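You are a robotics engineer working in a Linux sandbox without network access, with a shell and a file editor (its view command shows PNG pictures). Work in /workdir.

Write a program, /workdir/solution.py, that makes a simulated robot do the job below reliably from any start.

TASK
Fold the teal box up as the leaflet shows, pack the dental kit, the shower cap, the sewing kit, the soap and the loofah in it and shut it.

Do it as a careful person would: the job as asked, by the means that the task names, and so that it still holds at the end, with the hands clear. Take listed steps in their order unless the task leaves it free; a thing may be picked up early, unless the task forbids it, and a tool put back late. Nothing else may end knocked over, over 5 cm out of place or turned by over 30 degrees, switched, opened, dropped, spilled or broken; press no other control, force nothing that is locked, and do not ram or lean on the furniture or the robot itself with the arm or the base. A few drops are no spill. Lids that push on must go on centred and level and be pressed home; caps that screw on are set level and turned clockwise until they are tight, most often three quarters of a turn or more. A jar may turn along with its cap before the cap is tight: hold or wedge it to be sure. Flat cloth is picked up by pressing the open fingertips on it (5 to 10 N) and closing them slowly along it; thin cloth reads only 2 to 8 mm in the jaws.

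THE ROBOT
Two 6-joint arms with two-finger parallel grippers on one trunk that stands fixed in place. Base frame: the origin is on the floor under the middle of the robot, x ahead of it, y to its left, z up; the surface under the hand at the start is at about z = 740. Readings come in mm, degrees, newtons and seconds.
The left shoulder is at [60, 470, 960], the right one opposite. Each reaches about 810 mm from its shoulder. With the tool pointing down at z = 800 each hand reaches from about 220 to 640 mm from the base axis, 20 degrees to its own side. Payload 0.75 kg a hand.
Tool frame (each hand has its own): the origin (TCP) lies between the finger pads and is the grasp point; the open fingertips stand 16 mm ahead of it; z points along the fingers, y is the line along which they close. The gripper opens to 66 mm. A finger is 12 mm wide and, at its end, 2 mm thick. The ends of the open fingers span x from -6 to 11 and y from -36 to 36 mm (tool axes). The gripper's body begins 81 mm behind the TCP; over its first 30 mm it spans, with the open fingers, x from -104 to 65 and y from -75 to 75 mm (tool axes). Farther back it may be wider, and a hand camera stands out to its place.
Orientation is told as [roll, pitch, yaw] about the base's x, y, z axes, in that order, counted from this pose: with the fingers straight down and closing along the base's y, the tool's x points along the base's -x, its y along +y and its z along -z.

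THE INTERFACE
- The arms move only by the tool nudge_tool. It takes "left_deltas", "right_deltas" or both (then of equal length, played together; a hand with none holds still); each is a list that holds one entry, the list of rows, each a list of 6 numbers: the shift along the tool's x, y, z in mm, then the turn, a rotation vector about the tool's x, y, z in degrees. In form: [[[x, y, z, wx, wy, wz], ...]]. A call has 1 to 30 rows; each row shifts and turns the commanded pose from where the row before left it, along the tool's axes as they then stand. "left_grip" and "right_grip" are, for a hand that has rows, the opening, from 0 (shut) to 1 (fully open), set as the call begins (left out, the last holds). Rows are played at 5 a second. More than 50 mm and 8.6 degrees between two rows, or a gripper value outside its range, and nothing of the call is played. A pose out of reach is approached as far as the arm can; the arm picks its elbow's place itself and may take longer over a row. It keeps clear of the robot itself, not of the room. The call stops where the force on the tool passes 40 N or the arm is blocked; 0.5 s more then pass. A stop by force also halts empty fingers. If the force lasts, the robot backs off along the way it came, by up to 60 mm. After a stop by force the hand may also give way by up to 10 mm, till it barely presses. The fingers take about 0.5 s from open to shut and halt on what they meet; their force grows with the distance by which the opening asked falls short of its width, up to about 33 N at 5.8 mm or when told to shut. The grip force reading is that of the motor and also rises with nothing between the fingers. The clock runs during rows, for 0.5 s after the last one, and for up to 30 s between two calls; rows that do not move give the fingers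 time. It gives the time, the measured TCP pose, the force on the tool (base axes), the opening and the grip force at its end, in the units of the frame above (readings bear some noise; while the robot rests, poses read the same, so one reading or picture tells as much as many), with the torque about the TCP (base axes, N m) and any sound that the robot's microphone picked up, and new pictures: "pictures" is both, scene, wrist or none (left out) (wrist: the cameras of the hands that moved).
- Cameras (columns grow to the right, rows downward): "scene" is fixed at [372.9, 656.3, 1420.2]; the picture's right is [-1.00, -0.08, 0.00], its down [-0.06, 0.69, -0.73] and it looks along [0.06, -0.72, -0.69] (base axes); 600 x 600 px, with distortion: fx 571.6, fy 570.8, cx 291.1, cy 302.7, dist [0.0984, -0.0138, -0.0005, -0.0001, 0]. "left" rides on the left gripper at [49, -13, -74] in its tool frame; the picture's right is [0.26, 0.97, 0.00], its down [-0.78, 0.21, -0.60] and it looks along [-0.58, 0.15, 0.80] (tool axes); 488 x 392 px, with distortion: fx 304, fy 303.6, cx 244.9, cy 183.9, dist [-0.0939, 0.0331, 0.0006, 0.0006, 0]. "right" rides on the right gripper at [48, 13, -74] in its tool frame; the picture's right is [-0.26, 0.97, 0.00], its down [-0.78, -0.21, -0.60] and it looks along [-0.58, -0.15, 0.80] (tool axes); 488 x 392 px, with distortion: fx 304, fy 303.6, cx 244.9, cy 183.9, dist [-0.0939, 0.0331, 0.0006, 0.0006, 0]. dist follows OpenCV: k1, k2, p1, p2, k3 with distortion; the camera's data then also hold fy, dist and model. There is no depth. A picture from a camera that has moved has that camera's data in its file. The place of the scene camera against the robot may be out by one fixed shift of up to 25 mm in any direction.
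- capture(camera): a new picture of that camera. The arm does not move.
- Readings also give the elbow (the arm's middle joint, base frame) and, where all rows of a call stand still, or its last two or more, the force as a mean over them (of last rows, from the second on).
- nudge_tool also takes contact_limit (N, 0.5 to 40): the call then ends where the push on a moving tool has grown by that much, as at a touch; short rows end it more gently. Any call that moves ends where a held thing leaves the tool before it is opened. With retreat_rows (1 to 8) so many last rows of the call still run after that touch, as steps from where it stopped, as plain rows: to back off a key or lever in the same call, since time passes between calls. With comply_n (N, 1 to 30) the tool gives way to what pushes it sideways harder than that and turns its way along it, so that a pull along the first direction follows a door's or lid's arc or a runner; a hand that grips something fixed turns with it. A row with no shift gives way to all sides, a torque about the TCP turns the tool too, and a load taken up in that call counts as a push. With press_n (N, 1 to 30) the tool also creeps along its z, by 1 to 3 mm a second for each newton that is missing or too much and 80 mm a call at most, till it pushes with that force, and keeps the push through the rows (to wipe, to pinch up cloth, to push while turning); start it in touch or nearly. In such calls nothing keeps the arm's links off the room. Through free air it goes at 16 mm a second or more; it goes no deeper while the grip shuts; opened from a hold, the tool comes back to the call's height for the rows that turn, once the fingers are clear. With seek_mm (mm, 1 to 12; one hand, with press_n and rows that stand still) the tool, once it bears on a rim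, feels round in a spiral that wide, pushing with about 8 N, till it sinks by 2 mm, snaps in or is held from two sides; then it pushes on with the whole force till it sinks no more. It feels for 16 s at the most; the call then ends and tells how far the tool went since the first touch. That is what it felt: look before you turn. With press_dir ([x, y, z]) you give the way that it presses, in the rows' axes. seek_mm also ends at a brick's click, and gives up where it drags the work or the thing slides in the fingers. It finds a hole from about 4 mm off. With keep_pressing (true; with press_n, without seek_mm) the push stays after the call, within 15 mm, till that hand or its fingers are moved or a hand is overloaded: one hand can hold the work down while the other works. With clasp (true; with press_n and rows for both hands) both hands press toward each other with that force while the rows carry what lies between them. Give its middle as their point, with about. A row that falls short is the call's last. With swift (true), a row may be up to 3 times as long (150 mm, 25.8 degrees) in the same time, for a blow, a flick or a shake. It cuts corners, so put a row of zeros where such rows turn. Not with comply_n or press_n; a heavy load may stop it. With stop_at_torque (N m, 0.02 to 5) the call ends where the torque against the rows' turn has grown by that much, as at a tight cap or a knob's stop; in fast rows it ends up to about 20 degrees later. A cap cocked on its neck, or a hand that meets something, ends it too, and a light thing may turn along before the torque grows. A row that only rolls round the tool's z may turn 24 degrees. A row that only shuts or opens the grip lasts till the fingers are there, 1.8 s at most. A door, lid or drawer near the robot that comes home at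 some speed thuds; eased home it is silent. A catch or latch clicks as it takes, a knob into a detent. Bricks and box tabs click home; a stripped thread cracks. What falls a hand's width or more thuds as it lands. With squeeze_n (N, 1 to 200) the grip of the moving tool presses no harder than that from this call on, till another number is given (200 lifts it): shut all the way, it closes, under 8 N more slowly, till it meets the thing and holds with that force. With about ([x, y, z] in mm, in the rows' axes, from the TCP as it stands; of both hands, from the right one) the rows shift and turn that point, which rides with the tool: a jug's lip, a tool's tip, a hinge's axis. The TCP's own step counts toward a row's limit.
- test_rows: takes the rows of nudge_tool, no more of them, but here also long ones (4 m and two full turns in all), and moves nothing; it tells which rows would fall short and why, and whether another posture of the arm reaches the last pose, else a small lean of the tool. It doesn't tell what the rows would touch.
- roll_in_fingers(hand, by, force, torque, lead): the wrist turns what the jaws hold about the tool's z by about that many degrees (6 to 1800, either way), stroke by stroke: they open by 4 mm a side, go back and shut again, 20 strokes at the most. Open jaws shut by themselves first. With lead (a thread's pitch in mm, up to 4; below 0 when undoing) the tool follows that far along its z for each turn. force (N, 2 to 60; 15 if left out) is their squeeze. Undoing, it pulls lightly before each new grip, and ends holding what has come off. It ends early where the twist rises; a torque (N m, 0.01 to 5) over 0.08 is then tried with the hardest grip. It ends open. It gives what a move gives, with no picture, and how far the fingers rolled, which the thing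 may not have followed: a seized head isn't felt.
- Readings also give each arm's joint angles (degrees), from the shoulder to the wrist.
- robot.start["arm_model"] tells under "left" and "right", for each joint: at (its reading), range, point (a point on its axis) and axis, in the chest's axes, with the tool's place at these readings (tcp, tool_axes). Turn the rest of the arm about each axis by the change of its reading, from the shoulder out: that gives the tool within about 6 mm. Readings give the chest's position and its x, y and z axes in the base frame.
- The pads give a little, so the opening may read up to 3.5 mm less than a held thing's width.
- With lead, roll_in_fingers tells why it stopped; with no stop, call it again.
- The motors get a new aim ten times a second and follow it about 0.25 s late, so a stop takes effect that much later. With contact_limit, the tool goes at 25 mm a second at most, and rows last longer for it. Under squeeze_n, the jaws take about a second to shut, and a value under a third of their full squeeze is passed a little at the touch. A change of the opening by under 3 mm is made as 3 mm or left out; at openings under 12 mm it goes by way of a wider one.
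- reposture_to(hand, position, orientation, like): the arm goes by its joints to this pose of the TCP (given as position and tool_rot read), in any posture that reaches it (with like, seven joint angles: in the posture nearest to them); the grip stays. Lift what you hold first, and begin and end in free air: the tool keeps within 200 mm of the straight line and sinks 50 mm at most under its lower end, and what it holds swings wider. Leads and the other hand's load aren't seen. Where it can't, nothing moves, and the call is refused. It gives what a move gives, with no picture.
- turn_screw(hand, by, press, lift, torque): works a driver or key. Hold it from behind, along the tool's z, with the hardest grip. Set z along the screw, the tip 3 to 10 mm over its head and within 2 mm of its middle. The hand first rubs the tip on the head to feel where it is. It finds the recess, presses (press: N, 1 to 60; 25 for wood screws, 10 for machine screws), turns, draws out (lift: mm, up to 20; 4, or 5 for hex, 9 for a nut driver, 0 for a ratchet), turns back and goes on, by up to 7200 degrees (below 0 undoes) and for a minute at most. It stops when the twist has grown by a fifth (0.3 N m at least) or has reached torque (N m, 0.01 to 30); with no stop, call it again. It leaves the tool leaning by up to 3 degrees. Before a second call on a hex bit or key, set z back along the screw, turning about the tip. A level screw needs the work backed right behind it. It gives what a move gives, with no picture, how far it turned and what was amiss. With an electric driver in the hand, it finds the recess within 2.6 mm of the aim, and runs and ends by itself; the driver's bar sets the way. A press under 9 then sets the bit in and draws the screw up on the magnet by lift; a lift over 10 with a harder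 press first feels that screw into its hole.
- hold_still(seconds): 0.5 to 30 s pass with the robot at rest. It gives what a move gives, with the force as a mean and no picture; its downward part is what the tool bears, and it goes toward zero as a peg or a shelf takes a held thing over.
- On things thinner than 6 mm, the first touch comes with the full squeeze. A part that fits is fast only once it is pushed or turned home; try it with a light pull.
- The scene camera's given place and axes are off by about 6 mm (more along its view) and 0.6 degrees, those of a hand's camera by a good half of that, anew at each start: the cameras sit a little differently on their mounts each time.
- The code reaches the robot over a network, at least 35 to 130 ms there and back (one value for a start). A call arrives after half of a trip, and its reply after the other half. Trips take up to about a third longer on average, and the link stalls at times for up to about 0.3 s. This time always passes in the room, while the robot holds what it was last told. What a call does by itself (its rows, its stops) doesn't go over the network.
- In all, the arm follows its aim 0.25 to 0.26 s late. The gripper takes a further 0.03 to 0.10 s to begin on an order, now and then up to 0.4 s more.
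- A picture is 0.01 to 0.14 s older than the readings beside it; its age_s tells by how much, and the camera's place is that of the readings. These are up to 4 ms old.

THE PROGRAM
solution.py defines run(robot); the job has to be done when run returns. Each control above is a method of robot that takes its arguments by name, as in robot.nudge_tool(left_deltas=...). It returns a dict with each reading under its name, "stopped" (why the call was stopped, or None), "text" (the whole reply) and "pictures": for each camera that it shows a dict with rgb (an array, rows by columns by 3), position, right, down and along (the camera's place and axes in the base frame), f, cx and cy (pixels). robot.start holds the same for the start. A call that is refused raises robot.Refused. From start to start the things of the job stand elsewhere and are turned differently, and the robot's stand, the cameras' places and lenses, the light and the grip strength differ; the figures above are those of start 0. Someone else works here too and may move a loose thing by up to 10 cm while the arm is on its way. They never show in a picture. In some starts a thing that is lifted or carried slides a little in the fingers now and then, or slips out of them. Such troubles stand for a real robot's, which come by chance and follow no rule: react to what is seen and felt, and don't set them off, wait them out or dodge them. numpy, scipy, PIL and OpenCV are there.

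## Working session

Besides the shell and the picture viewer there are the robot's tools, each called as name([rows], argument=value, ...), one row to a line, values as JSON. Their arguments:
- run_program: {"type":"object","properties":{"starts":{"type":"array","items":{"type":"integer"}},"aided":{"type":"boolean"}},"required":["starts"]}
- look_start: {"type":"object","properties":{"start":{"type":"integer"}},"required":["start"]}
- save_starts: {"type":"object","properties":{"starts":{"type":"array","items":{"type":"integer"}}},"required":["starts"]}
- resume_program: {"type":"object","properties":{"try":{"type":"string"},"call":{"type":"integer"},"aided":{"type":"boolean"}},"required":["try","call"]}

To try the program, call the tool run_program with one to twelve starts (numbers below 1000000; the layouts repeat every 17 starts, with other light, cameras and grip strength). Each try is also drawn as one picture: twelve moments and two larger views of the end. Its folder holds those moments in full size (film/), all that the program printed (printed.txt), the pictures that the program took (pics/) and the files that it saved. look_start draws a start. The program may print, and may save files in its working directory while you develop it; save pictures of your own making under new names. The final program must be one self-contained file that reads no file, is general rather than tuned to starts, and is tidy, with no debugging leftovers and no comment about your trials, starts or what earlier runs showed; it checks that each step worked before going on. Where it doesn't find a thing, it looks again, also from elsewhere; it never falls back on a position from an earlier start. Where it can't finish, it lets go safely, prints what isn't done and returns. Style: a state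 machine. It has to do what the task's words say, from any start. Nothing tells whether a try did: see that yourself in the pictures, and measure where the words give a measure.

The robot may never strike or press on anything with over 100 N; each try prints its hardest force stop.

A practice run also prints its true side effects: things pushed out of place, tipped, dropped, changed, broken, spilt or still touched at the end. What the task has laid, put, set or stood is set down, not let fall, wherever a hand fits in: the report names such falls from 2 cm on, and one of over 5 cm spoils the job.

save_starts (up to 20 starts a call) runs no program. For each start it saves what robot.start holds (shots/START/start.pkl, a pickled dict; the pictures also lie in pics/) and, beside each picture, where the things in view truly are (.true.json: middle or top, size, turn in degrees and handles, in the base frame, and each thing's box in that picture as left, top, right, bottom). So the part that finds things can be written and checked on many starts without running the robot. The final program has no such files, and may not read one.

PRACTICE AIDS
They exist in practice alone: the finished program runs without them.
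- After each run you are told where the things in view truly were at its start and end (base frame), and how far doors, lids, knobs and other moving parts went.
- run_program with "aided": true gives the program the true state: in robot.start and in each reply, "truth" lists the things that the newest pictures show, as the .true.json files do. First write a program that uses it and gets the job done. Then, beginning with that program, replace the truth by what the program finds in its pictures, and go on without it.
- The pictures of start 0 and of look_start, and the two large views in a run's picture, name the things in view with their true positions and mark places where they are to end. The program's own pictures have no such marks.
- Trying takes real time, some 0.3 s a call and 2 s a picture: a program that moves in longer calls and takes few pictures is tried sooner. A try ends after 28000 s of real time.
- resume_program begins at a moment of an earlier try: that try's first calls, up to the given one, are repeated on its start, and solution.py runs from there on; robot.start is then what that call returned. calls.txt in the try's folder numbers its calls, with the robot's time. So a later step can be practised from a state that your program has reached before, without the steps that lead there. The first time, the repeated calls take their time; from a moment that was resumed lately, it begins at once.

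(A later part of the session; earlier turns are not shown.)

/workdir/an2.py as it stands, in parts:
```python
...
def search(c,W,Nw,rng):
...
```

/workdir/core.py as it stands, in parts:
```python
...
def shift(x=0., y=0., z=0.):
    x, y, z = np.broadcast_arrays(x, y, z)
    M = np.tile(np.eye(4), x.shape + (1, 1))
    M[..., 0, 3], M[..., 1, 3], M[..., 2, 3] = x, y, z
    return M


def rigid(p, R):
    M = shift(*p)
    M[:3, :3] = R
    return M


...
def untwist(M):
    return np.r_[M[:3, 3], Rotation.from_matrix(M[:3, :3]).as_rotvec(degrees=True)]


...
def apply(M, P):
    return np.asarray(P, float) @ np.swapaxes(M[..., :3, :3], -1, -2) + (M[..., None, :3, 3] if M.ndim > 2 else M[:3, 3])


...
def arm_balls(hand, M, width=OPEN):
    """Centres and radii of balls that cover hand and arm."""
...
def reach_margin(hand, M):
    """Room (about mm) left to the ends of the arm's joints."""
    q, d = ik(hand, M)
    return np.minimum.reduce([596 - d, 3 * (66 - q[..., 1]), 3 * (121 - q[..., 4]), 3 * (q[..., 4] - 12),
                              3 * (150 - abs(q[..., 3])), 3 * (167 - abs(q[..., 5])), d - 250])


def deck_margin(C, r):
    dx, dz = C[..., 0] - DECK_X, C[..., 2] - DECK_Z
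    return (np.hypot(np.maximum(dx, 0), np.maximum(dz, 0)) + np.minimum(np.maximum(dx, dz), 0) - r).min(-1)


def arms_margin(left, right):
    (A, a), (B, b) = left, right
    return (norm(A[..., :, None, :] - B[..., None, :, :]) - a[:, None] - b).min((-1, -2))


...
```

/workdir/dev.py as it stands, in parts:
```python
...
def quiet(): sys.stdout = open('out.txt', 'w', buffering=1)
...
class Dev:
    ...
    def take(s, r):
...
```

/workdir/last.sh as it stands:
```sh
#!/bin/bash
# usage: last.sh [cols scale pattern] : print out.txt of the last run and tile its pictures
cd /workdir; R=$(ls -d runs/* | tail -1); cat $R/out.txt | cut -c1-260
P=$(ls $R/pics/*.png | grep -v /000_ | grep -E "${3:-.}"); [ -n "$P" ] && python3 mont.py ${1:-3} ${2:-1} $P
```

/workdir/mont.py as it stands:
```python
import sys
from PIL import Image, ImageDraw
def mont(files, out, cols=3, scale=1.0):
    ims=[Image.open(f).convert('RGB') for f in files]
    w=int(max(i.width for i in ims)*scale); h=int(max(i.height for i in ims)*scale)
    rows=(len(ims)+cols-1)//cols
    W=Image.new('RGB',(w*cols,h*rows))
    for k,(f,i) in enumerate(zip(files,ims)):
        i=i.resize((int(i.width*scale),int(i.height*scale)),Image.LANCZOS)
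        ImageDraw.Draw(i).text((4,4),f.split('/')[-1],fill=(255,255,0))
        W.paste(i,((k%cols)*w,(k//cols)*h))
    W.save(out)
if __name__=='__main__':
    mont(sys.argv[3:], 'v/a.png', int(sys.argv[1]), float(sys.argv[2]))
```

resume_program(try="runs/030_start7", call=38, aided=true)

```text
start 7: the program crashed; ended at 148 s after 27 calls; force stops 0; side effects: welcome is still touched; picture: runs/031_start7/film.png
truly, at the start (base frame, mm): teal box middle [379.0, 50.0, 741.0], turned 11.0 degrees; dental kit middle [334.0, -379.0, 758.0], turned 101.0 degrees; teal box inside top [379.0, 52.0, 743.0], turned 11.0 degrees; shower cap middle [424.0, -411.0, 758.0], turned 101.0 degrees; sewing kit middle [406.0, -317.0, 756.0], turned 101.0 degrees; soap middle [510.0, -395.0, 757.0], turned 101.0 degrees; loofah middle [492.0, -300.0, 759.0], turned 101.0 degrees; teal box left front ear middle [277.0, -85.0, 741.0], turned to -0.0 degrees (shut 90.0, open 0.0); teal box left side middle [255.0, 25.0, 741.0], turned to 0.0 degrees (shut 90.0, open 0.0); teal box front wall middle [402.0, -60.0, 741.0], turned to -0.0 degrees (shut 90.0, open 0.0); teal box wall top middle [407.0, -88.0, 741.0], turned to -0.0 degrees (shut 90.0, open 0.0); teal box inner wall middle [413.0, -116.0, 741.0], turned to -0.0 degrees (shut 90.0, open 0.0); teal box left back ear middle [233.0, 135.0, 741.0], turned to 0.0 degrees (shut 90.0, open 0.0); teal box back wall middle [357.0, 160.0, 741.0], turned to -0.0 degrees (shut 90.0, open 0.0); teal box right front ear middle [526.0, -35.0, 741.0], turned to -0.0 degrees (shut 90.0, open 0.0); teal box right side middle [504.0, 75.0, 741.0], turned to 0.0 degrees (shut 90.0, open 0.0)
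truly, at the end (base frame, mm): teal box middle [378.0, 54.0, 741.0], turned 13.0 degrees; dental kit middle [334.0, -379.0, 758.0], turned 101.0 degrees; teal box inside top [377.0, 55.0, 743.0], turned 13.0 degrees; sewing kit middle [406.0, -317.0, 756.0], turned 101.0 degrees; soap middle [510.0, -395.0, 757.0], turned 101.0 degrees; loofah middle [492.0, -300.0, 759.0], turned 101.0 degrees; teal box left back ear middle [243.0, 138.0, 764.0], turned to -0.0 degrees (shut 90.0, open 0.0); teal box front wall middle [403.0, -56.0, 741.0], turned to 0.0 degrees (shut 90.0, open 0.0); teal box right front ear middle [478.0, -16.0, 774.0], turned to 75.1 degrees (shut 90.0, open 0.0); teal box wall top middle [409.0, -84.0, 742.0], turned to -0.0 degrees (shut 90.0, open 0.0); teal box left front ear middle [313.0, -51.0, 777.0], turned to 81.3 degrees (shut 90.0, open 0.0); teal box right side middle [484.0, 78.0, 766.0], turned to 72.2 degrees (shut 90.0, open 0.0); teal box left side middle [268.0, 29.0, 765.0], turned to 64.3 degrees (shut 90.0, open 0.0); teal box back wall middle [353.0, 163.0, 741.0], turned to 0.0 degrees (shut 90.0, open 0.0); teal box inner wall middle [415.0, -112.0, 742.0], turned to -0.0 degrees (shut 90.0, open 0.0); teal box left lid wing middle [214.0, 245.0, 741.0], turned to 0.0 degrees (shut 90.0, open 0.0)
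truly, parts that move: teal box left front ear turns from 90 (shut) to 0 (open) degrees: -0 at the start, -0 to 146.1 on the way, 81.3 at the end; teal box left side turns from 90 (shut) to 0 (open) degrees: 0 at the start, 0 to 133 on the way, 64.3 at the end; teal box front wall turns from 90 (shut) to 0 (open) degrees: -0 at the start, -0 to -0 on the way, 0 at the end; teal box wall top turns from 90 (shut) to 0 (open) degrees: -0 at the start, -0 to -0 on the way, -0 at the end; teal box inner wall turns from 90 (shut) to 0 (open) degrees: -0 at the start, -0 to -0 on the way, -0 at the end; teal box left back ear turns from 90 (shut) to 0 (open) degrees: 0 at the start, 0 to 0 on the way, -0 at the end; teal box back wall turns from 90 (shut) to 0 (open) degrees: -0 at the start, -0 to -0 on the way, 0 at the end; teal box right front ear turns from 90 (shut) to 0 (open) degrees: -0 at the start, -1.1 to 135.7 on the way, 75.1 at the end
Traceback (most recent call last):
  File "solution.py", line 14, in run
    do_ear(b, 'left', -1, 1); do_ear(b, 'left', 1, 1)
    ~~~~~~^^^^^^^^^^^^^^^^^^
  File "/workdir/sk.py", line 64, in do_ear
    ear(b, h, B, sx, sy, *o)
    ~~~^^^^^^^^^^^^^^^^^^^^^
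  File "/workdir/sk.py", line 51, in ear
    b.travel(h, path[0], grips={h: 66})
    ~~~~~~~~^^^^^^^^^^^^^^^^^^^^^^^^^^^
  File "/workdir/dev.py", line 70, in travel
    s.move({h: path[1:]}, **kw); print('   arrive', h[0], a.error(), a.bias); s.learn(h)
    ~~~~~~^^^^^^^^^^^^^^^^^^^^^
  File "/workdir/dev.py", line 55, in move
    raise Blocked(r['stopped'])
core.Blocked: None
```

```bash
cd /workdir && ./last.sh
```

```text
   arrive r [ 0.3 -0.4 -0.2] [0.3 1.4 5.2]
   arrive l [-0.8 -1.   0.7] [ 0.5  2.  -4.5]
hold l [34.3 49.8  3.5] [-31.7  50.4   3.6] e [ 1.4  0.8 -1.5] F [ 3 -8 22] g 66.0 0.1 379,52,741/13/0 rs=77 ls=76 rbe=-1
   choose (1, 0) [64 54 98 45]
   arrive r [-0.7 -0.1  0.4] [0.  1.8 5.4]
ear1 r [-22.3 -95.2  24.5] [ -83.6 -117.8   15.3] e [1.4 3.2 1.3] F [-8 -5  2] g 66.0 0.0 378,53,741/13/0 lfe=35 rs=77 ls=79 rbe=-1
ear2 r [ -5.9 -66.2  25.6] [-67.2 -88.5  16. ] e [-0.3  5.3  2.2] F [-7 -8  2] g 66.0 0.1 378,53,741/13/0 lfe=103 ls=83 rs=77 rbe=-1
ear3 r [-16.2 -45.3  25.2] [-77.2 -68.4  15.9] e [-1.4  5.9  1.9] F [-7 -8  2] g 66.0 0.0 378,53,741/13/0 lfe=146 ls=68 rs=77 rbe=-1
held r [-16.1 -45.1  25.2] [-77.2 -68.2  15.9] e [-1.4  6.1  1.9] F [-7 -9  3] g 66.0 0.0 378,53,741/13/0 lfe=146 ls=68 rs=77 rbe=-1
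free r [-22.  -97.5  95.6] [ -83.4 -120.1   87.1] e [ 1.7  1.2 -2.2] F [ 0  0 -5] g 66.0 0.1 378,53,741/13/0 lfe=81 rs=77 rbe=-1 ls=64
   choose (1, 20) [  4 111  87  67]
   arrive r [1.5 1.6 1.9] [0.8 1.9 5. ]
ear1 r [  19.4 -100.    18.5] [  82.  -119.1    9.6] e [-2.9  1.8 -4.3] F [13  6 -5] g 66.0 0.0 378,53,741/13/0 rfe=36 rs=79 rbe=-1 ls=64
ear2 r [  0.4 -67.9  24.3] [ 63.1 -86.6  15.5] e [-3.9  7.   1.6] F [-9 -7  2] g 66.0 0.1 378,53,741/13/0 rfe=102 rs=75 lfe=81 rbe=-1 ls=64
ear3 r [ 10.  -49.2  24.5] [ 72.7 -68.   16. ] e [-3.4  5.6  1.9] F [-11  -8   3] g 66.0 0.1 378,53,741/13/0 rfe=135 rs=74 rbe=-1 ls=64
held r [ 10.2 -49.   24.3] [ 72.9 -67.7  16. ] e [-3.2  5.9  1.8] F [-12  -7   2] g 66.0 0.1 378,53,741/13/0 rfe=136 rs=74 rbe=-1 ls=64
free r [  22.5 -103.9   93.7] [  84.9 -123.4   84.9] e [ 0.1 -2.2 -4. ] F [ 0  0 -4] g 66.0 0.1 378,53,741/13/0 rfe=75 rs=72 rbe=-1 ls=64
saved ears1 call 60
   arrive l [ 1.8  0.6 -0.3] [ 1.3  3.  -5.2]
   arrive r [-1.8  0.6 -1.2] [-0.7  0.3  3.1]
hold r [-30.1 -45.3   4.6] [ 35.9 -45.4   4.7] e [ 2.9 -1.  -0.3] F [ 2  2 26] g 66.0 0.1 378,54,741/13/0 rfe=75 lfe=81 rs=72 ls=64
   choose (1, 0) [32  1 98 38]
   >> left hand out of reach, approached as far as the arm can: row 28 (row 28: the arm would meet the robot's body; short by 21.0 mm and 0.0 degrees)
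ls: cannot access 'runs/031_start7/pics/*.png': No such file or directory
```

```bash
cd /workdir
cat > solution.py <<'EOF'
import sys; sys.path.insert(0, '/workdir')
from sk import *
def run(robot):
    quiet()
    b = Dev(robot); log = []; rng = np.random.default_rng(0); two = []
    def rows(h, path):
        c = [b.arm[h].reported] + path
        return {h + '_deltas': [[untwist(inv(A) @ B).tolist() for A, B in zip(c, c[1:])]]}
    def put(h, p, o=(0, 0, 0)): b.take(robot.reposture_to(hand=h, position=list(p), orientation=list(o)))
    def wound(h, p, az, tilt, yaw):
        return [rigid(p, (rot('z', az) @ rot('y', tilt * t) @ rot('z', yaw * t - az))[:3, :3] @ DOWN) for t in (.5, 1)]
    for h in HANDS:
        s = 1 if h == 'left' else -1
        put('left', (450, 470, 1000)); put('right', (450, -470, 1000)); put(h, (420, 200 * s, 1000))
        n = 0
        while n < 220:
            path = wound(h, (400, 200 * s, 900), rng.uniform(-180, 180), rng.uniform(0, 30), rng.uniform(-160, 160) - 45 * s)
            z = rng.choice([rng.uniform(752, 790), rng.uniform(752, 790), rng.uniform(790, 850)])
            path += [rigid((x, 200 * s, z), path[-1][:3, :3]) for x in range(400, 140, -10)]
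            if reach_margin(h, np.array(path[:-5])).min() < 0: continue
            log.append((h, path, robot.test_rows(**rows(h, path))['text'])); n += 1
    for yaw in (0, 90, 45, -90):
        put('right', (450, -470, 1000)); put('left', (380, 60, 900), (0, 0, yaw)); put('right', (380, -300, 950)); n = 0
        while n < 45:
            path = wound('right', (380, -300, 950), rng.uniform(-150, -30), rng.uniform(0, 25), rng.uniform(-160, 160) + 45)
            x, z = rng.uniform(320, 420), 900 + rng.uniform(-40, 40)
            path += [rigid((x, y, z), path[-1][:3, :3]) for y in range(-250, 20, 10)]
            if reach_margin('right', np.array(path[:-5])).min() < 0: continue
            two.append((b.arm['left'].reported, path, robot.test_rows(**rows('right', path))['text'])); n += 1
    pickle.dump((log, two), open('log.pkl', 'wb'))
EOF
```

```text
(no output)
```

run_program(starts=[7], aided=true)

```text
start 7: the program ran to its end; ended at 54 s after 638 calls; force stops 0; side effects: none; picture: runs/032_start7/film.png
truly, at the start (base frame, mm): teal box middle [379.0, 50.0, 741.0], turned 11.0 degrees; dental kit middle [334.0, -379.0, 758.0], turned 101.0 degrees; teal box inside top [379.0, 52.0, 743.0], turned 11.0 degrees; shower cap middle [424.0, -411.0, 758.0], turned 101.0 degrees; sewing kit middle [406.0, -317.0, 756.0], turned 101.0 degrees; soap middle [510.0, -395.0, 757.0], turned 101.0 degrees; loofah middle [492.0, -300.0, 759.0], turned 101.0 degrees; teal box left front ear middle [277.0, -85.0, 741.0], turned to -0.0 degrees (shut 90.0, open 0.0); teal box left side middle [255.0, 25.0, 741.0], turned to 0.0 degrees (shut 90.0, open 0.0); teal box front wall middle [402.0, -60.0, 741.0], turned to -0.0 degrees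 (shut 90.0, open 0.0); teal box wall top middle [407.0, -88.0, 741.0], turned to -0.0 degrees (shut 90.0, open 0.0); teal box inner wall middle [413.0, -116.0, 741.0], turned to -0.0 degrees (shut 90.0, open 0.0); teal box left back ear middle [233.0, 135.0, 741.0], turned to 0.0 degrees (shut 90.0, open 0.0); teal box back wall middle [357.0, 160.0, 741.0], turned to -0.0 degrees (shut 90.0, open 0.0); teal box right front ear middle [526.0, -35.0, 741.0], turned to -0.0 degrees (shut 90.0, open 0.0); teal box right side middle [504.0, 75.0, 741.0], turned to 0.0 degrees (shut 90.0, open 0.0)
truly, at the end (base frame, mm): teal box middle [379.0, 50.0, 741.0], turned 11.0 degrees; dental kit middle [334.0, -379.0, 758.0], turned 101.0 degrees; teal box inside top [379.0, 52.0, 743.0], turned 11.0 degrees; shower cap middle [424.0, -411.0, 758.0], turned 101.0 degrees; sewing kit middle [406.0, -317.0, 756.0], turned 101.0 degrees; soap middle [510.0, -395.0, 757.0], turned 101.0 degrees; loofah middle [492.0, -300.0, 759.0], turned 101.0 degrees; teal box back wall middle [357.0, 160.0, 741.0], turned to -0.0 degrees (shut 90.0, open 0.0); teal box right side middle [504.0, 75.0, 741.0], turned to 0.0 degrees (shut 90.0, open 0.0); teal box front wall middle [402.0, -60.0, 741.0], turned to -0.0 degrees (shut 90.0, open 0.0); teal box left side middle [255.0, 25.0, 741.0], turned to 0.0 degrees (shut 90.0, open 0.0); sundries board middle [425.0, -362.0, 744.0], turned 101.0 degrees; teal box right back ear middle [482.0, 185.0, 741.0], turned to 0.0 degrees (shut 90.0, open 0.0); teal box wall top middle [407.0, -88.0, 741.0], turned to -0.0 degrees (shut 90.0, open 0.0); teal box left back ear middle [233.0, 135.0, 741.0], turned to 0.0 degrees (shut 90.0, open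 0.0); teal box right front ear middle [526.0, -35.0, 741.0], turned to -0.0 degrees (shut 90.0, open 0.0)
truly, parts that move: teal box left front ear turns from 90 (shut) to 0 (open) degrees: -0 at the start, -0 to -0 on the way, -0 at the end; teal box left side turns from 90 (shut) to 0 (open) degrees: 0 at the start, 0 to 0 on the way, 0 at the end; teal box front wall turns from 90 (shut) to 0 (open) degrees: -0 at the start, -0 to -0 on the way, -0 at the end; teal box wall top turns from 90 (shut) to 0 (open) degrees: -0 at the start, -0 to -0 on the way, -0 at the end; teal box inner wall turns from 90 (shut) to 0 (open) degrees: -0 at the start, -0 to -0 on the way, -0 at the end; teal box left back ear turns from 90 (shut) to 0 (open) degrees: 0 at the start, 0 to 0 on the way, 0 at the end; teal box back wall turns from 90 (shut) to 0 (open) degrees: -0 at the start, -0 to -0 on the way, -0 at the end; teal box right front ear turns from 90 (shut) to 0 (open) degrees: -0 at the start, -0 to -0 on the way, -0 at the end
```

```bash
cd /workdir; cat > an7.py <<'EOF'
from dev import *
import re, glob, core, collections
log,two=pickle.load(open(sorted(glob.glob('runs/03*/log.pkl'))[-1],'rb'))
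def parse(path,t,d):
    m=re.search(r'\(row (\d+): ([^;]*); short by ([\d.]+)',t)
    why[m and m[2]]+=1
    if m and 'meet' in m[2] and int(m[1])>3: return shift(*(np.array(d)*float(m[3])))@path[int(m[1])-1]
why=collections.Counter()
D=[(h,parse(p,t,(1,0,0))) for h,p,t in log]; D=[d for d in D if d[1] is not None]
W=[(L,parse(p,t,(0,-1,0))) for L,p,t in two]; W=[w for w in W if w[1] is not None]
print(why,len(D),len(W))
M=np.array([d[1] for d in D]); A=np.array([w[0] for w in W]); Bm=np.array([w[1] for w in W])
print('old deck',np.percentile([deck_margin(*arm_balls(h,m)) for h,m in D],[0,5,25,50,75,95,100]))
print('old two',np.percentile(arms_margin(arm_balls('left',A),arm_balls('right',Bm)),[0,5,25,50,75,95,100]))
sym=np.array([[0,37,-5,9],[0,41,-30,15],[10,47,-52,18],[-10,47,-52,18],[14,58,-72,16],[-14,58,-72,16],[0,62,-92,17],[0,30,-92,20],[46,13,-88,19]],float)
mid=np.array([[-86,-112,28],[-45,-125,22],[0,-125,38],[0,-165,36],[0,-205,42]],float)
def balls(p):
    s=p[:sym.size].reshape(-1,4); m=p[sym.size:].reshape(-1,3)
    return np.r_[s,s*[1,-1,1,1],np.c_[m[:,0],0*m[:,0],m[:,1:]]]
p0=np.r_[sym.ravel(),mid.ravel()]
def res(p):
    b=balls(p); e=deck_margin(apply(M,b[:,:3]),b[:,3]); f=arms_margin((apply(A,b[:,:3]),b[:,3]),(apply(Bm,b[:,:3]),b[:,3]))-10
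    return e,f
def cost(p):
    e=np.concatenate(res(p)); return np.r_[np.where(e>0,2*e,e),(p-p0)/3]
r=least_squares(cost,p0,loss='soft_l1',f_scale=3)
print(np.round(r.x[:sym.size].reshape(-1,4)).astype(int).tolist(),np.round(r.x[sym.size:].reshape(-1,3)).astype(int).tolist())
for e in res(r.x): print(np.percentile(e,[0,1,5,25,50,75,95,99,100]))
EOF
python3 an7.py
```

```text
Counter({"the arm would meet the robot's body": 434, 'the arm would meet the other arm': 133, None: 50, 'joint 6 at its end (1 is at the shoulder)': 1, 'joint 2 at its end (1 is at the shoulder)': 1, 'the arm is stretched': 1}) 434 133
old deck [-18.5  -5.2   0.2   3.6   6.5  10.1  16. ]
old two [-43.7 -37.3 -25.6 -18.2  -5.    7.2  10.1]
[[0, 35, 3, 11], [15, 55, -13, -1], [24, 56, -45, 5], [-25, 55, -39, 3], [27, 69, -77, -1], [-17, 69, -74, 5], [-3, 73, -91, 8], [4, 26, -95, -9], [54, 21, -84, 6]] [[-96, -115, 21], [-25, -141, 11], [3, -138, 9], [2, -166, 34], [1, -206, 30]]
[-11.9  -6.9  -4.7  -2.1  -0.6   0.6   2.6   6.1  10.3]
[-30.6 -25.9 -12.9  -6.2  -2.5   0.3   4.4   5.6   6. ]
```

```bash
cd /workdir && ls && cat core.py
```

```text
__pycache__
an1.py
an2.py
an3.py
an4.py
an5.py
an6.py
an7.py
core.py
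dev.py
dv.py
fit2.pkl
last.sh
layouts.pkl
lib.py
mont.py
pics
runs
shots
sk.py
solution.py
start0
top.py
v
import itertools
import numpy as np
import cv2
from scipy.optimize import least_squares
from scipy.spatial.transform import Rotation

TABLE = 740.0
HANDS = ('left', 'right')
OTHER = {'left': 'right', 'right': 'left'}
SHOULDER = {'left': np.array([60., 470, 960]), 'right': np.array([60., -470, 960])}
UPPER_ARM, FOREARM, HAND, ELBOW_SET = 305.9, 300.0, 199.7, 11.3
TIP, OPEN = 16.0, 66.0
DECK_X, DECK_Z = 172.0, 836.0
DOWN = np.diag([-1., 1., -1.])


def sind(a): return np.sin(np.radians(a))
def cosd(a): return np.cos(np.radians(a))
def atand(y, x): return np.degrees(np.arctan2(y, x))
def wrap(a): return (a + 180) % 360 - 180
def norm(v): return np.linalg.norm(v, axis=-1)


def rot(axis, deg):
    """4x4 turn (or an array of them) about 'x', 'y' or 'z'."""
    i, j = {'x': (1, 2), 'y': (2, 0), 'z': (0, 1)}[axis]
    M = np.tile(np.eye(4), np.shape(deg) + (1, 1))
    M[..., i, i] = M[..., j, j] = cosd(deg)
    M[..., j, i] = sind(deg)
    M[..., i, j] = -sind(deg)
    return M


def shift(x=0., y=0., z=0.):
    x, y, z = np.broadcast_arrays(x, y, z)
    M = np.tile(np.eye(4), x.shape + (1, 1))
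    M[..., 0, 3], M[..., 1, 3], M[..., 2, 3] = x, y, z
    return M


def rigid(p, R):
    M = shift(*p)
    M[:3, :3] = R
    return M


def twist(v):
    """Pose from a shift (mm) and a rotation vector (degrees)."""
    return rigid(v[:3], Rotation.from_rotvec(v[3:6], degrees=True).as_matrix())


def untwist(M):
    return np.r_[M[:3, 3], Rotation.from_matrix(M[:3, :3]).as_rotvec(degrees=True)]


inv = np.linalg.inv


def apply(M, P):
    return np.asarray(P, float) @ np.swapaxes(M[..., :3, :3], -1, -2) + (M[..., None, :3, 3] if M.ndim > 2 else M[:3, 3])


def line(A, B, mm=25., deg=6., least=1):
    """Poses from A (left out) to B in equal steps."""
    d = untwist(inv(A) @ B)
    n = max(least, int(np.ceil(max(norm(d[:3]) / mm, norm(d[3:]) / deg) - 1e-9)))
    return [A @ twist(d * (i + 1) / n) for i in range(n)]


def ik(hand, M):
    """Joint angles for tool poses, and the distance from shoulder to wrist."""
    w = M[..., :3, 3] - HAND * M[..., :3, 2] - SHOULDER[hand]
    head, r, d = atand(w[..., 1], w[..., 0]), norm(w[..., :2]), norm(w)
    bend = np.arccos(np.clip((d * d - UPPER_ARM ** 2 - FOREARM ** 2) / (2 * UPPER_ARM * FOREARM), -1, 1))
    up = atand(r, w[..., 2]) - atand(FOREARM * np.sin(bend), UPPER_ARM + FOREARM * np.cos(bend))
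    bend = np.degrees(bend)
    R = rot('y', -up - bend) @ rot('z', -head) @ M
    return np.stack([head, up - ELBOW_SET, bend + ELBOW_SET, atand(R[..., 1, 2], R[..., 0, 2]),
                     np.degrees(np.arccos(np.clip(R[..., 2, 2], -1, 1))), atand(R[..., 2, 1], -R[..., 2, 0])], -1), d


def chain(hand, q):
    """Points on the joint axes, the axes, and the tool pose."""
    q = np.moveaxis(np.asarray(q, float), -1, 0)
    A = shift(*SHOULDER[hand]) @ rot('z', q[0])
    B = A @ rot('y', q[1] + ELBOW_SET) @ shift(z=UPPER_ARM)
    C = B @ rot('y', q[2] - ELBOW_SET) @ shift(z=FOREARM) @ rot('z', q[3])
    D = C @ rot('y', q[4])
    points = np.stack([F[..., :3, 3] for F in (A, A, B, C, C, C)], -2)
    axes = np.stack([F[..., :3, k] for F, k in ((A, 2), (A, 1), (A, 1), (C, 2), (C, 1), (D, 2))], -2)
    return points, axes, D @ rot('z', q[5]) @ shift(z=HAND)


def fk(hand, q):
    return chain(hand, q)[2]


def hand_balls(width):
    """The gripper as balls (x, y, z, radius) in the tool frame."""
    fingers = [[0, s * (width / 2 + t), z, r] for s in (-1, 1) for z, t, r in ((-12, 4, 11), (-35, 8, 17), (-58, 12, 23))]
    bar = [[0, y, -90, 17] for y in (-60, -32, 0, 32, 60)]
    camera = [[46, y, -88, 19] for y in (-13, 13)]
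    rear = [[-86, 0, -120, 28], [-45, 0, -125, 22], [0, 0, -125, 38], [0, 0, -165, 36], [0, 0, -205, 42]]
    return np.array(fingers + bar + camera + rear, float)


def arm_balls(hand, M, width=OPEN):
    """Centres and radii of balls that cover hand and arm."""
    balls = hand_balls(width)
    P = chain(hand, ik(hand, M)[0])[0]
    t = np.arange(1, 7)[:, None] / 6
    fore = P[..., 3:4, :] + t * (P[..., 2:3, :] - P[..., 3:4, :])
    upper = P[..., 2:3, :] + t[:4] * (P[..., :1, :] - P[..., 2:3, :])
    return np.concatenate([apply(M, balls[:, :3]), fore, upper], -2), np.r_[balls[:, 3], [33] * 5, 48, [38] * 4]


def reach_margin(hand, M):
    """Room (about mm) left to the ends of the arm's joints."""
    q, d = ik(hand, M)
    return np.minimum.reduce([596 - d, 3 * (66 - q[..., 1]), 3 * (121 - q[..., 4]), 3 * (q[..., 4] - 12),
                              3 * (150 - abs(q[..., 3])), 3 * (167 - abs(q[..., 5])), d - 250])


def deck_margin(C, r):
    dx, dz = C[..., 0] - DECK_X, C[..., 2] - DECK_Z
    return (np.hypot(np.maximum(dx, 0), np.maximum(dz, 0)) + np.minimum(np.maximum(dx, dz), 0) - r).min(-1)


def arms_margin(left, right):
    (A, a), (B, b) = left, right
    return (norm(A[..., :, None, :] - B[..., None, :, :]) - a[:, None] - b).min((-1, -2))


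class Blocked(Exception):
    """A move was stopped or fell short."""


class Arm:
    """One arm: turns wanted true tool poses and pushes into commands for soft joints with friction."""
    FRICTION = np.array([.17, .71, .48, .2, .23, .19])
    SAG = np.array([0, -.16, -.07, -.3, -.5, 0])
    STIFFNESS = np.radians([90, 255, 250, 45, 70, 20]) * 1000

    def __init__(self, name, reading):
        self.name = name
        self.offsets = np.zeros(6)
        self.read(reading)
        self.restart()
        self.command = rigid(self.reported[:3, 3] + [0, 0, 7], DOWN)

    def read(self, r):
        turn = Rotation.from_euler('xyz', r[self.name + '_tool_rot'], degrees=True).as_matrix()
        self.reported = rigid(r[self.name + '_position'], turn @ DOWN)
        self.q = ik(self.name, self.reported)[0]
        self.width = r[self.name + '_gripper_width']
        self.force = np.array(r[self.name + '_wrist_force'])

    def restart(self):
        """After a stop the robot goes on from where it is."""
        self.command = self.reported
        self.aim = self.pose()
        self.bias = np.zeros(3)
        self.way = np.zeros(6)
        self.load = np.array([0, 0, 0, 0, 0, TIP])
        self.last = self.q.copy()

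    def pose(self):
        return fk(self.name, self.q + self.offsets)

    def error(self):
        return self.pose()[:3, 3] - self.aim[:3, 3]

    def setpoint(self, M, load):
        """The command that brings the tool to M while it pushes with load (force, point in the tool frame)."""
        q = ik(self.name, shift(*self.bias) @ M)[0]
        P, A, _ = chain(self.name, q)
        weight = sum(m * np.cross(c - P, [0, 0, -9.81e-3]) * (np.arange(6) < n)[:, None] for c, m, n in
                     (((P[0] + P[2]) / 2, .8, 2), ((P[2] + P[3]) / 2, .7, 3), (P[3] + 80 * M[:3, 2] - 6 * M[:3, 0], .8, 6)))
        give = np.cross(A, apply(M, load[3:]) - P) @ load[:3] / self.STIFFNESS
        q = q - self.offsets
        step = wrap(q - self.last)
        moved = abs(step) > .06
        self.way = np.where(moved, np.sign(step), self.way)
        self.last = np.where(moved, q, self.last)
        return fk(self.name, q + give + self.SAG * (weight * A).sum(1) + self.FRICTION * self.way)

    def commands(self, path, load=None):
        begin = self.load
        self.load = begin if load is None else np.array(load, float)
        out = [self.command]
        for i, M in enumerate(path):
            out += line(out[-1], self.setpoint(M, begin + (self.load - begin) * (i + 1) / len(path)), 49, 8.5)
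        self.aim = path[-1]
        return out[1:]
```

```bash
cd /workdir && cat dev.py sk.py last.sh && cat runs/031_start7/solution.py
```

```text
import sys, pickle, time
from core import *
np.set_printoptions(precision=1, suppress=True, linewidth=220)
OFFS = {0: {'left': [-.67, .24, -.15, 1.76, -.87, -1.34], 'right': [-1.06, -.11, .23, .91, 1.5, -1.01]},
        7: {'left': [.76, .1, -.13, .6, 2.52, 3.44], 'right': [-.82, -.19, .28, 1.03, .94, -.54]}}
PARK = {'left': shift(330, 470, 950) @ rigid([0, 0, 0], DOWN), 'right': shift(330, -470, 950) @ rigid([0, 0, 0], DOWN)}
def quiet(): sys.stdout = open('out.txt', 'w', buffering=1)
def margins(h, M, other=None):
    M = np.array(M); B = arm_balls(h, M)
    out = [reach_margin(h, M).min(), deck_margin(*B).min(), (B[0][..., 6:, 2] - B[1][6:] - TABLE).min()]
    if other is not None: out.append(arms_margin(B, arm_balls(OTHER[h], other)).min())
    return np.round(out).astype(int)
class Dev:
    def __init__(s, robot, start=7, state=None):
        s.robot = robot; s.truth = {}; s.pics = {}
        s.arm = {h: Arm(h, robot.start) for h in HANDS} if state is None else state[0]
        if state is None:
            for h in HANDS: s.arm[h].offsets = np.array(OFFS[start][h]); s.arm[h].aim = s.arm[h].pose()
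        else: s.truth = state[1]
        s.calls = 0 if state is None else state[2]
        s.take(robot.start); s.calls -= 1
    def save(s, name):
        pickle.dump((s.arm, s.truth, s.calls), open(name + '.pkl', 'wb')); print('saved', name, 'call', s.calls)
    def take(s, r):
        s.calls += 1
        if 'left_position' in r:
            s.r = r
            for a in s.arm.values(): a.read(r)
        odd = [l for l in r['text'].split('\n') if not l.startswith(('left_', 'right_', 'time', 'chest', 'pictures', 'truth', 'stops so far')) and 'joints allow' not in l and l != 'taken']
        if odd: print('   >>', ' | '.join(odd)[:200])
        s.pics.update(r.get('pictures') or {})
        s.now = {t['name'].replace('teal box ', ''): t for t in r.get('truth') or []}
        s.truth.update(s.now)
        return r
    def look(s, cam): return s.take(s.robot.capture(camera=cam))
    def box(s):
        b = s.truth['teal box']; return shift(*b['centre'][:2], TABLE) @ rot('z', b['yaw'])
    def move(s, paths, loads={}, grips={}, **kw):
        for h, p in paths.items():
            m = margins(h, p, s.arm[OTHER[h]].aim if len(paths) == 1 else paths[OTHER[h]][-1])
            if m.min() < -3: print('   margins', h, m)
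            if m[0] < -10: raise Blocked('reach')
        cmds = {h: s.arm[h].commands(p, loads.get(h)) for h, p in paths.items()}
        n = max(map(len, cmds.values()))
        for i in range(0, n, 30):
            args = dict(kw)
            if i + 30 < n: args.pop('pictures', None)
            for h, c in cmds.items():
                c = [s.arm[h].command] + (c + c[-1:] * (n - len(c)))[i:i + 30]
                args[h + '_deltas'] = [[untwist(inv(A) @ B).tolist() for A, B in zip(c, c[1:])]]; s.arm[h].command = c[-1]
                if h in grips: args[h + '_grip'] = grips[h] / OPEN
            r = s.take(s.robot.nudge_tool(**args))
            if r['stopped'] or 'out of reach' in r['text']:
                for h in paths: s.arm[h].restart()
                raise Blocked(r['stopped'])
        return r
    def to(s, h, *goals, mm=25., deg=6., least=1, load=None, grip=None, **kw):
        path = [s.arm[h].aim]
        for G in goals: path += line(path[-1], G, mm, deg, least)
        return s.move({h: path[1:]}, {h: load}, {} if grip is None else {h: grip}, **kw)
    def stay(s, h, rows, **kw): return s.to(h, s.arm[h].aim, least=rows, **kw)
    def travel(s, h, M, rise=90, **kw):
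        a = s.arm[h]; A = a.aim; top = max(A[2, 3], M[2, 3], TABLE + TIP + rise)
        A1 = shift(z=top - A[2, 3]) @ A; B1 = shift(z=top - M[2, 3]) @ M
        q0, q1 = ik(h, A1)[0], ik(h, B1)[0]
        mid = [fk(h, q0 + (q1 - q0) * t) for t in np.linspace(0, 1, 13)[1:]]
        mid = [shift(z=max(0, top - m[2, 3])) @ m for m in mid]
        path = [A]
        for G in [A1] + mid + [M]: path += line(path[-1], G, 40, 8)
        s.move({h: path[1:]}, **kw); print('   arrive', h[0], a.error(), a.bias); s.learn(h)
    def learn(s, h):
        a = s.arm[h]; a.bias -= a.error()
    def show(s, tag, h, F=np.eye(4)):
        r = s.r; a = s.arm[h]; b = s.now.get('teal box')
        tips = apply(inv(F) @ a.pose(), [[0, -a.width / 2, 16], [0, a.width / 2, 16]])
        print(tag, h[0], *tips, 'e', a.error() @ F[:3, :3], 'F', np.round(a.force @ F[:3, :3]).astype(int), 'g', a.width, r[h + '_gripper_force'],
              b and '%d,%d,%d/%d/%d' % (*b['centre'], b['yaw'], b['tilt']), ' '.join('%s=%.0f' % (''.join(w[0] for w in k.split()), t['now']) for k, t in s.now.items() if abs(t.get('now', 0)) > .5))
def pad(F, u, v, w, lean=0, roll=0, yaw=0, point=(0, 33, 16), flip=1):
    """Tool pose with the pad point (along v, along u, toward the tip) at u, v, w of frame F."""
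    base = rigid([0, 0, 0], np.array([[0, 1, 0], [1, 0, 0], [0, 0, -1.]]))
    return F @ shift(u, v, w) @ rot('z', yaw) @ rot('x', roll) @ rot('y', lean) @ base @ shift(*-np.array(point, float)) @ rot('z', 0 if flip > 0 else 180)
def push(F, f, point=(0, 33, 16), flip=1): return [*(F[:3, :3] @ f), point[0] * flip, point[1] * flip, point[2]]
from dev import *
MID = (0, 0, 16)
def hold_pose(B, x, y, yaw, roll, z=3, flip=1):
    return pad(B, x, y, z, roll=roll, yaw=yaw, point=(-6 * np.sign(roll), 0, 16), flip=flip)
def hold(b, g, H, V=24, rise=90):
    b.travel(g, shift(z=15) @ H, rise=rise, grips={g: 66})
    b.move({g: line(b.arm[g].aim, H, 5)}); b.stay(g, 3, load=[0, 0, -V, *MID]); b.show('hold', g, b.box())
def unhold(b, g, up=80):
    b.stay(g, 2, load=[0, 0, 0, *MID]); H = b.arm[g].aim
    b.to(g, shift(z=8) @ H, shift(z=up) @ H, mm=20)
def work(b, h, goals, f, point=MID, mm=25., deg=6., least=1, counter=.8, **kw):
    """Move h through goals pushing with f (base axes); the holder pushes back."""
    g = OTHER[h]; G = b.arm[g]; path = [b.arm[h].aim]
    for M in goals: path += line(path[-1], M, mm, deg, least)
    paths = {h: path[1:]}; loads = {h: [*f, *point]}
    if G.load[2] < 0: paths[g] = [G.aim] * len(paths[h]); loads[g] = [-counter * f[0], -counter * f[1], G.load[2], *MID]
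    return b.move(paths, loads, **kw)
def get_under(b, h, F, L, s, flip, lean=7, N=10, roll=16):
    """s: the side (along v) that the hand ends up leaning to"""
    A = b.arm[h]; c = (-6 * s, 33, 16); R = F[:3, :3]; fl = np.array([flip, flip, 1]); u = L - .25 * N
    def P(u, w, roll, yaw, c, v=0): return pad(F, u, v, w, lean, roll * s, yaw * s, c, flip)
    def height(): return apply(inv(F) @ A.pose(), c * fl)[2]
    b.travel(h, P(L + 6, 12, 3, -10, c), grips={h: 66})
    b.to(h, P(L + 5, 0, 3, -10, c), mm=4); b.stay(h, 2, load=push(F, [0, 0, -7], c, flip))
    z0 = height(); b.show('table', h, F)
    work(b, h, [P(u, z0, 3, -10, c)], R @ [-N, 0, -7], c * fl, mm=2); b.show('edge', h, F)
    bias = A.bias.copy()
    for r in (roll / 2, roll):
        w = z0 + 12 * sind(r)
        work(b, h, [P(u, w, -r, -10, c)], R @ [-N, 0, -3], c * fl, deg=4); b.show('roll', h, F)
        A.bias[2] -= max(0, height() - w - .5)
    c2 = (6 * s, 33, 16 - 12 * sind(roll))
    work(b, h, [P(u, w, -roll, 0, c), P(u, w + 1, -roll, 10, c2, 12.5 * s)], R @ [-N, 0, 0], c2 * fl, deg=4); b.show('walk', h, F)
    A.bias = bias
    return z0, c2
def side(b, h, F, s, flip, L=51.5, roll=16):
    z0, c = get_under(b, h, F, L, s, flip); R = F[:3, :3]; fl = np.array([flip, flip, 1])
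    work(b, h, [pad(F, (L - 2) * cosd(t) + 1.5 * sind(t), 12.5 * s, z0 + L * sind(t), min(15, t), -roll * s, 10 * s, c, flip) for t in (12, 18, 25, 35, 45, 55)], R @ [-8, 0, 0], c * fl, mm=4, deg=4); b.show('th55', h, F)
    c = (0, 33, 16); r = 38
    def arc(t): return pad(F, r * cosd(t) + 1.5 * sind(t), 6 * s, 1.5 + r * sind(t) - 1.5 * cosd(t), 8, -roll * s, 0, c, flip)
    work(b, h, [arc(78)], R @ [-5, 0, -1], c * fl, mm=6, deg=4); b.show('th75', h, F)
    work(b, h, map(arc, (90, 105, 122)), R @ [-8, 0, -4], c * fl, mm=6); b.show('th120', h, F)
    b.stay(h, 20); b.show('held', h, F)
    work(b, h, [arc(100), arc(80), pad(F, 32, 6 * s, 40, 8, -roll * s, 0, c, flip)], [0, 0, 0], mm=10)
    b.to(h, pad(F, 40, 6 * s, 90, 8, -roll * s, 0, c, flip)); b.show('free', h, F)
def ear_path(B, sx, sy, flip, roll, chi=20, lean=8):
    F = B @ rot('z', 90 - 90 * sx)
    return [pad(F, x, y * sy * sx, 14, lean, roll, chi * sx * sy, flip=flip) for x, y in ((135, 125), (105, 125), (85, 121), (71, 109), (67, 94), (76, 74))]
def ear(b, h, B, sx, sy, flip, roll):
    path = ear_path(B, sx, sy, flip, roll); RB = B[:3, :3]; c = (0, 33 * flip, 16)
    b.travel(h, path[0], grips={h: 66})
    work(b, h, path[1:3], RB @ [-2 * sx, -1 * sy, 0], c, mm=10); b.show('ear1', h, B)
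    work(b, h, path[3:5], RB @ [0, -3 * sy, 0], c, mm=8); b.show('ear2', h, B)
    work(b, h, path[5:], RB @ [sx, -3 * sy, 0], c, mm=8); b.show('ear3', h, B)
    b.stay(h, 10); b.show('held', h, B)
    work(b, h, path[-2:1:-1], [0, 0, 0], mm=15)
    b.to(h, shift(z=75) @ b.arm[h].aim); b.show('free', h, B)
def choose(h, make, options, H=None, cost=lambda *o: 0):
    best = max(((min(25, margins(h, make(*o), H).min()) - cost(*o), o) for o in options), key=lambda t: t[0])
    print('   choose', best[1], margins(h, make(*best[1]), H)); return best[1]
def do_ear(b, h, sx, sy):
    B = b.box()
    o = choose(h, lambda f, r: ear_path(B, sx, sy, f, r), itertools.product((1, -1), (0, -10, 10, -20, 20)), b.arm[OTHER[h]].aim, lambda f, r: abs(r) / 5)
    ear(b, h, B, sx, sy, *o)
def front_up(b, h, F, s, flip, L=107.7, roll=16):
    z0, c = get_under(b, h, F, L, s, flip, N=7); R = F[:3, :3]; fl = np.array([flip, flip, 1])
    for ts in ((8, 14, 20), (28, 36)):
        work(b, h, [pad(F, (L - 2 - t / 6) * cosd(t), 12.5 * s, z0 + L * sind(t), min(20, 1.5 * t), -roll * s, 10 * s, c, flip) for t in ts], R @ [-4, 0, 0], c * fl, mm=6, deg=4); b.show('th', h, F)
    c = (0, 33, 16)
    def at(u, w): return pad(F, u, 6 * s, w, 15, -roll * s, 0, c, flip)
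    work(b, h, [at(50, 55)], R @ [-3, 0, 0], c * fl, mm=8); b.show('mid', h, F)
    work(b, h, [at(20, 44), at(0, 42)], R @ [-8, 0, 0], c * fl, mm=8); b.show('up', h, F)
    b.stay(h, 15); b.show('held', h, F)
    work(b, h, [at(25, 44), at(55, 50)], [0, 0, 0], mm=15); b.show('back', h, F)
    b.to(h, at(85, 90), at(90, 135)); b.show('free', h, F)
def toward(h, p, tilt, yaw):
    d = SHOULDER[h] - p; az = atand(d[1], d[0])
    return (rot('z', az) @ rot('y', tilt) @ rot('z', yaw - az))[:3, :3] @ DOWN
#!/bin/bash
# usage: last.sh [cols scale pattern] : print out.txt of the last run and tile its pictures
cd /workdir; R=$(ls -d runs/* | tail -1); cat $R/out.txt | cut -c1-260
P=$(ls $R/pics/*.png | grep -v /000_ | grep -E "${3:-.}"); [ -n "$P" ] && python3 mont.py ${1:-3} ${2:-1} $P
import sys; sys.path.insert(0, '/workdir')
from sk import *
def run(robot):
    quiet()
    b = Dev(robot, state=pickle.load(open('/workdir/runs/030_start7/side2.pkl', 'rb')))
    B = b.box()
    b.travel('right', pad(B, -100, -150, 100, roll=20, point=MID))
    hold(b, 'left', hold_pose(B, 0, 55, 0, -20, flip=-1))
    do_ear(b, 'right', -1, -1); do_ear(b, 'right', 1, -1)
    unhold(b, 'left'); b.save('ears1')
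    b.travel('left', pad(B, 0, 200, 120, roll=-10, point=MID))
    B = b.box()
    hold(b, 'right', hold_pose(B, 0, -50, 0, 20))
    do_ear(b, 'left', -1, 1); do_ear(b, 'left', 1, 1)
    unhold(b, 'right'); b.save('ears2')
    B = b.box()
    b.travel('right', pad(B, -50, -200, 120, roll=10, point=MID))
    hold(b, 'left', hold_pose(B, 0, 55, 0, -20, flip=-1))
    F = b.box() @ rot('z', -90) @ shift(86.5, 0, 0)
    o = choose('right', lambda s, f: [pad(F, 110, 0, 0, 7, 3 * s, -10 * s, flip=f), pad(F, 0, 0, 42, 15, -16 * s, 10 * s, flip=f)], itertools.product((1, -1), (1, -1)), b.arm['left'].aim)
    front_up(b, 'right', F, *o); b.save('front1')
    b.look('left'); b.look('right'); b.look('scene')
```

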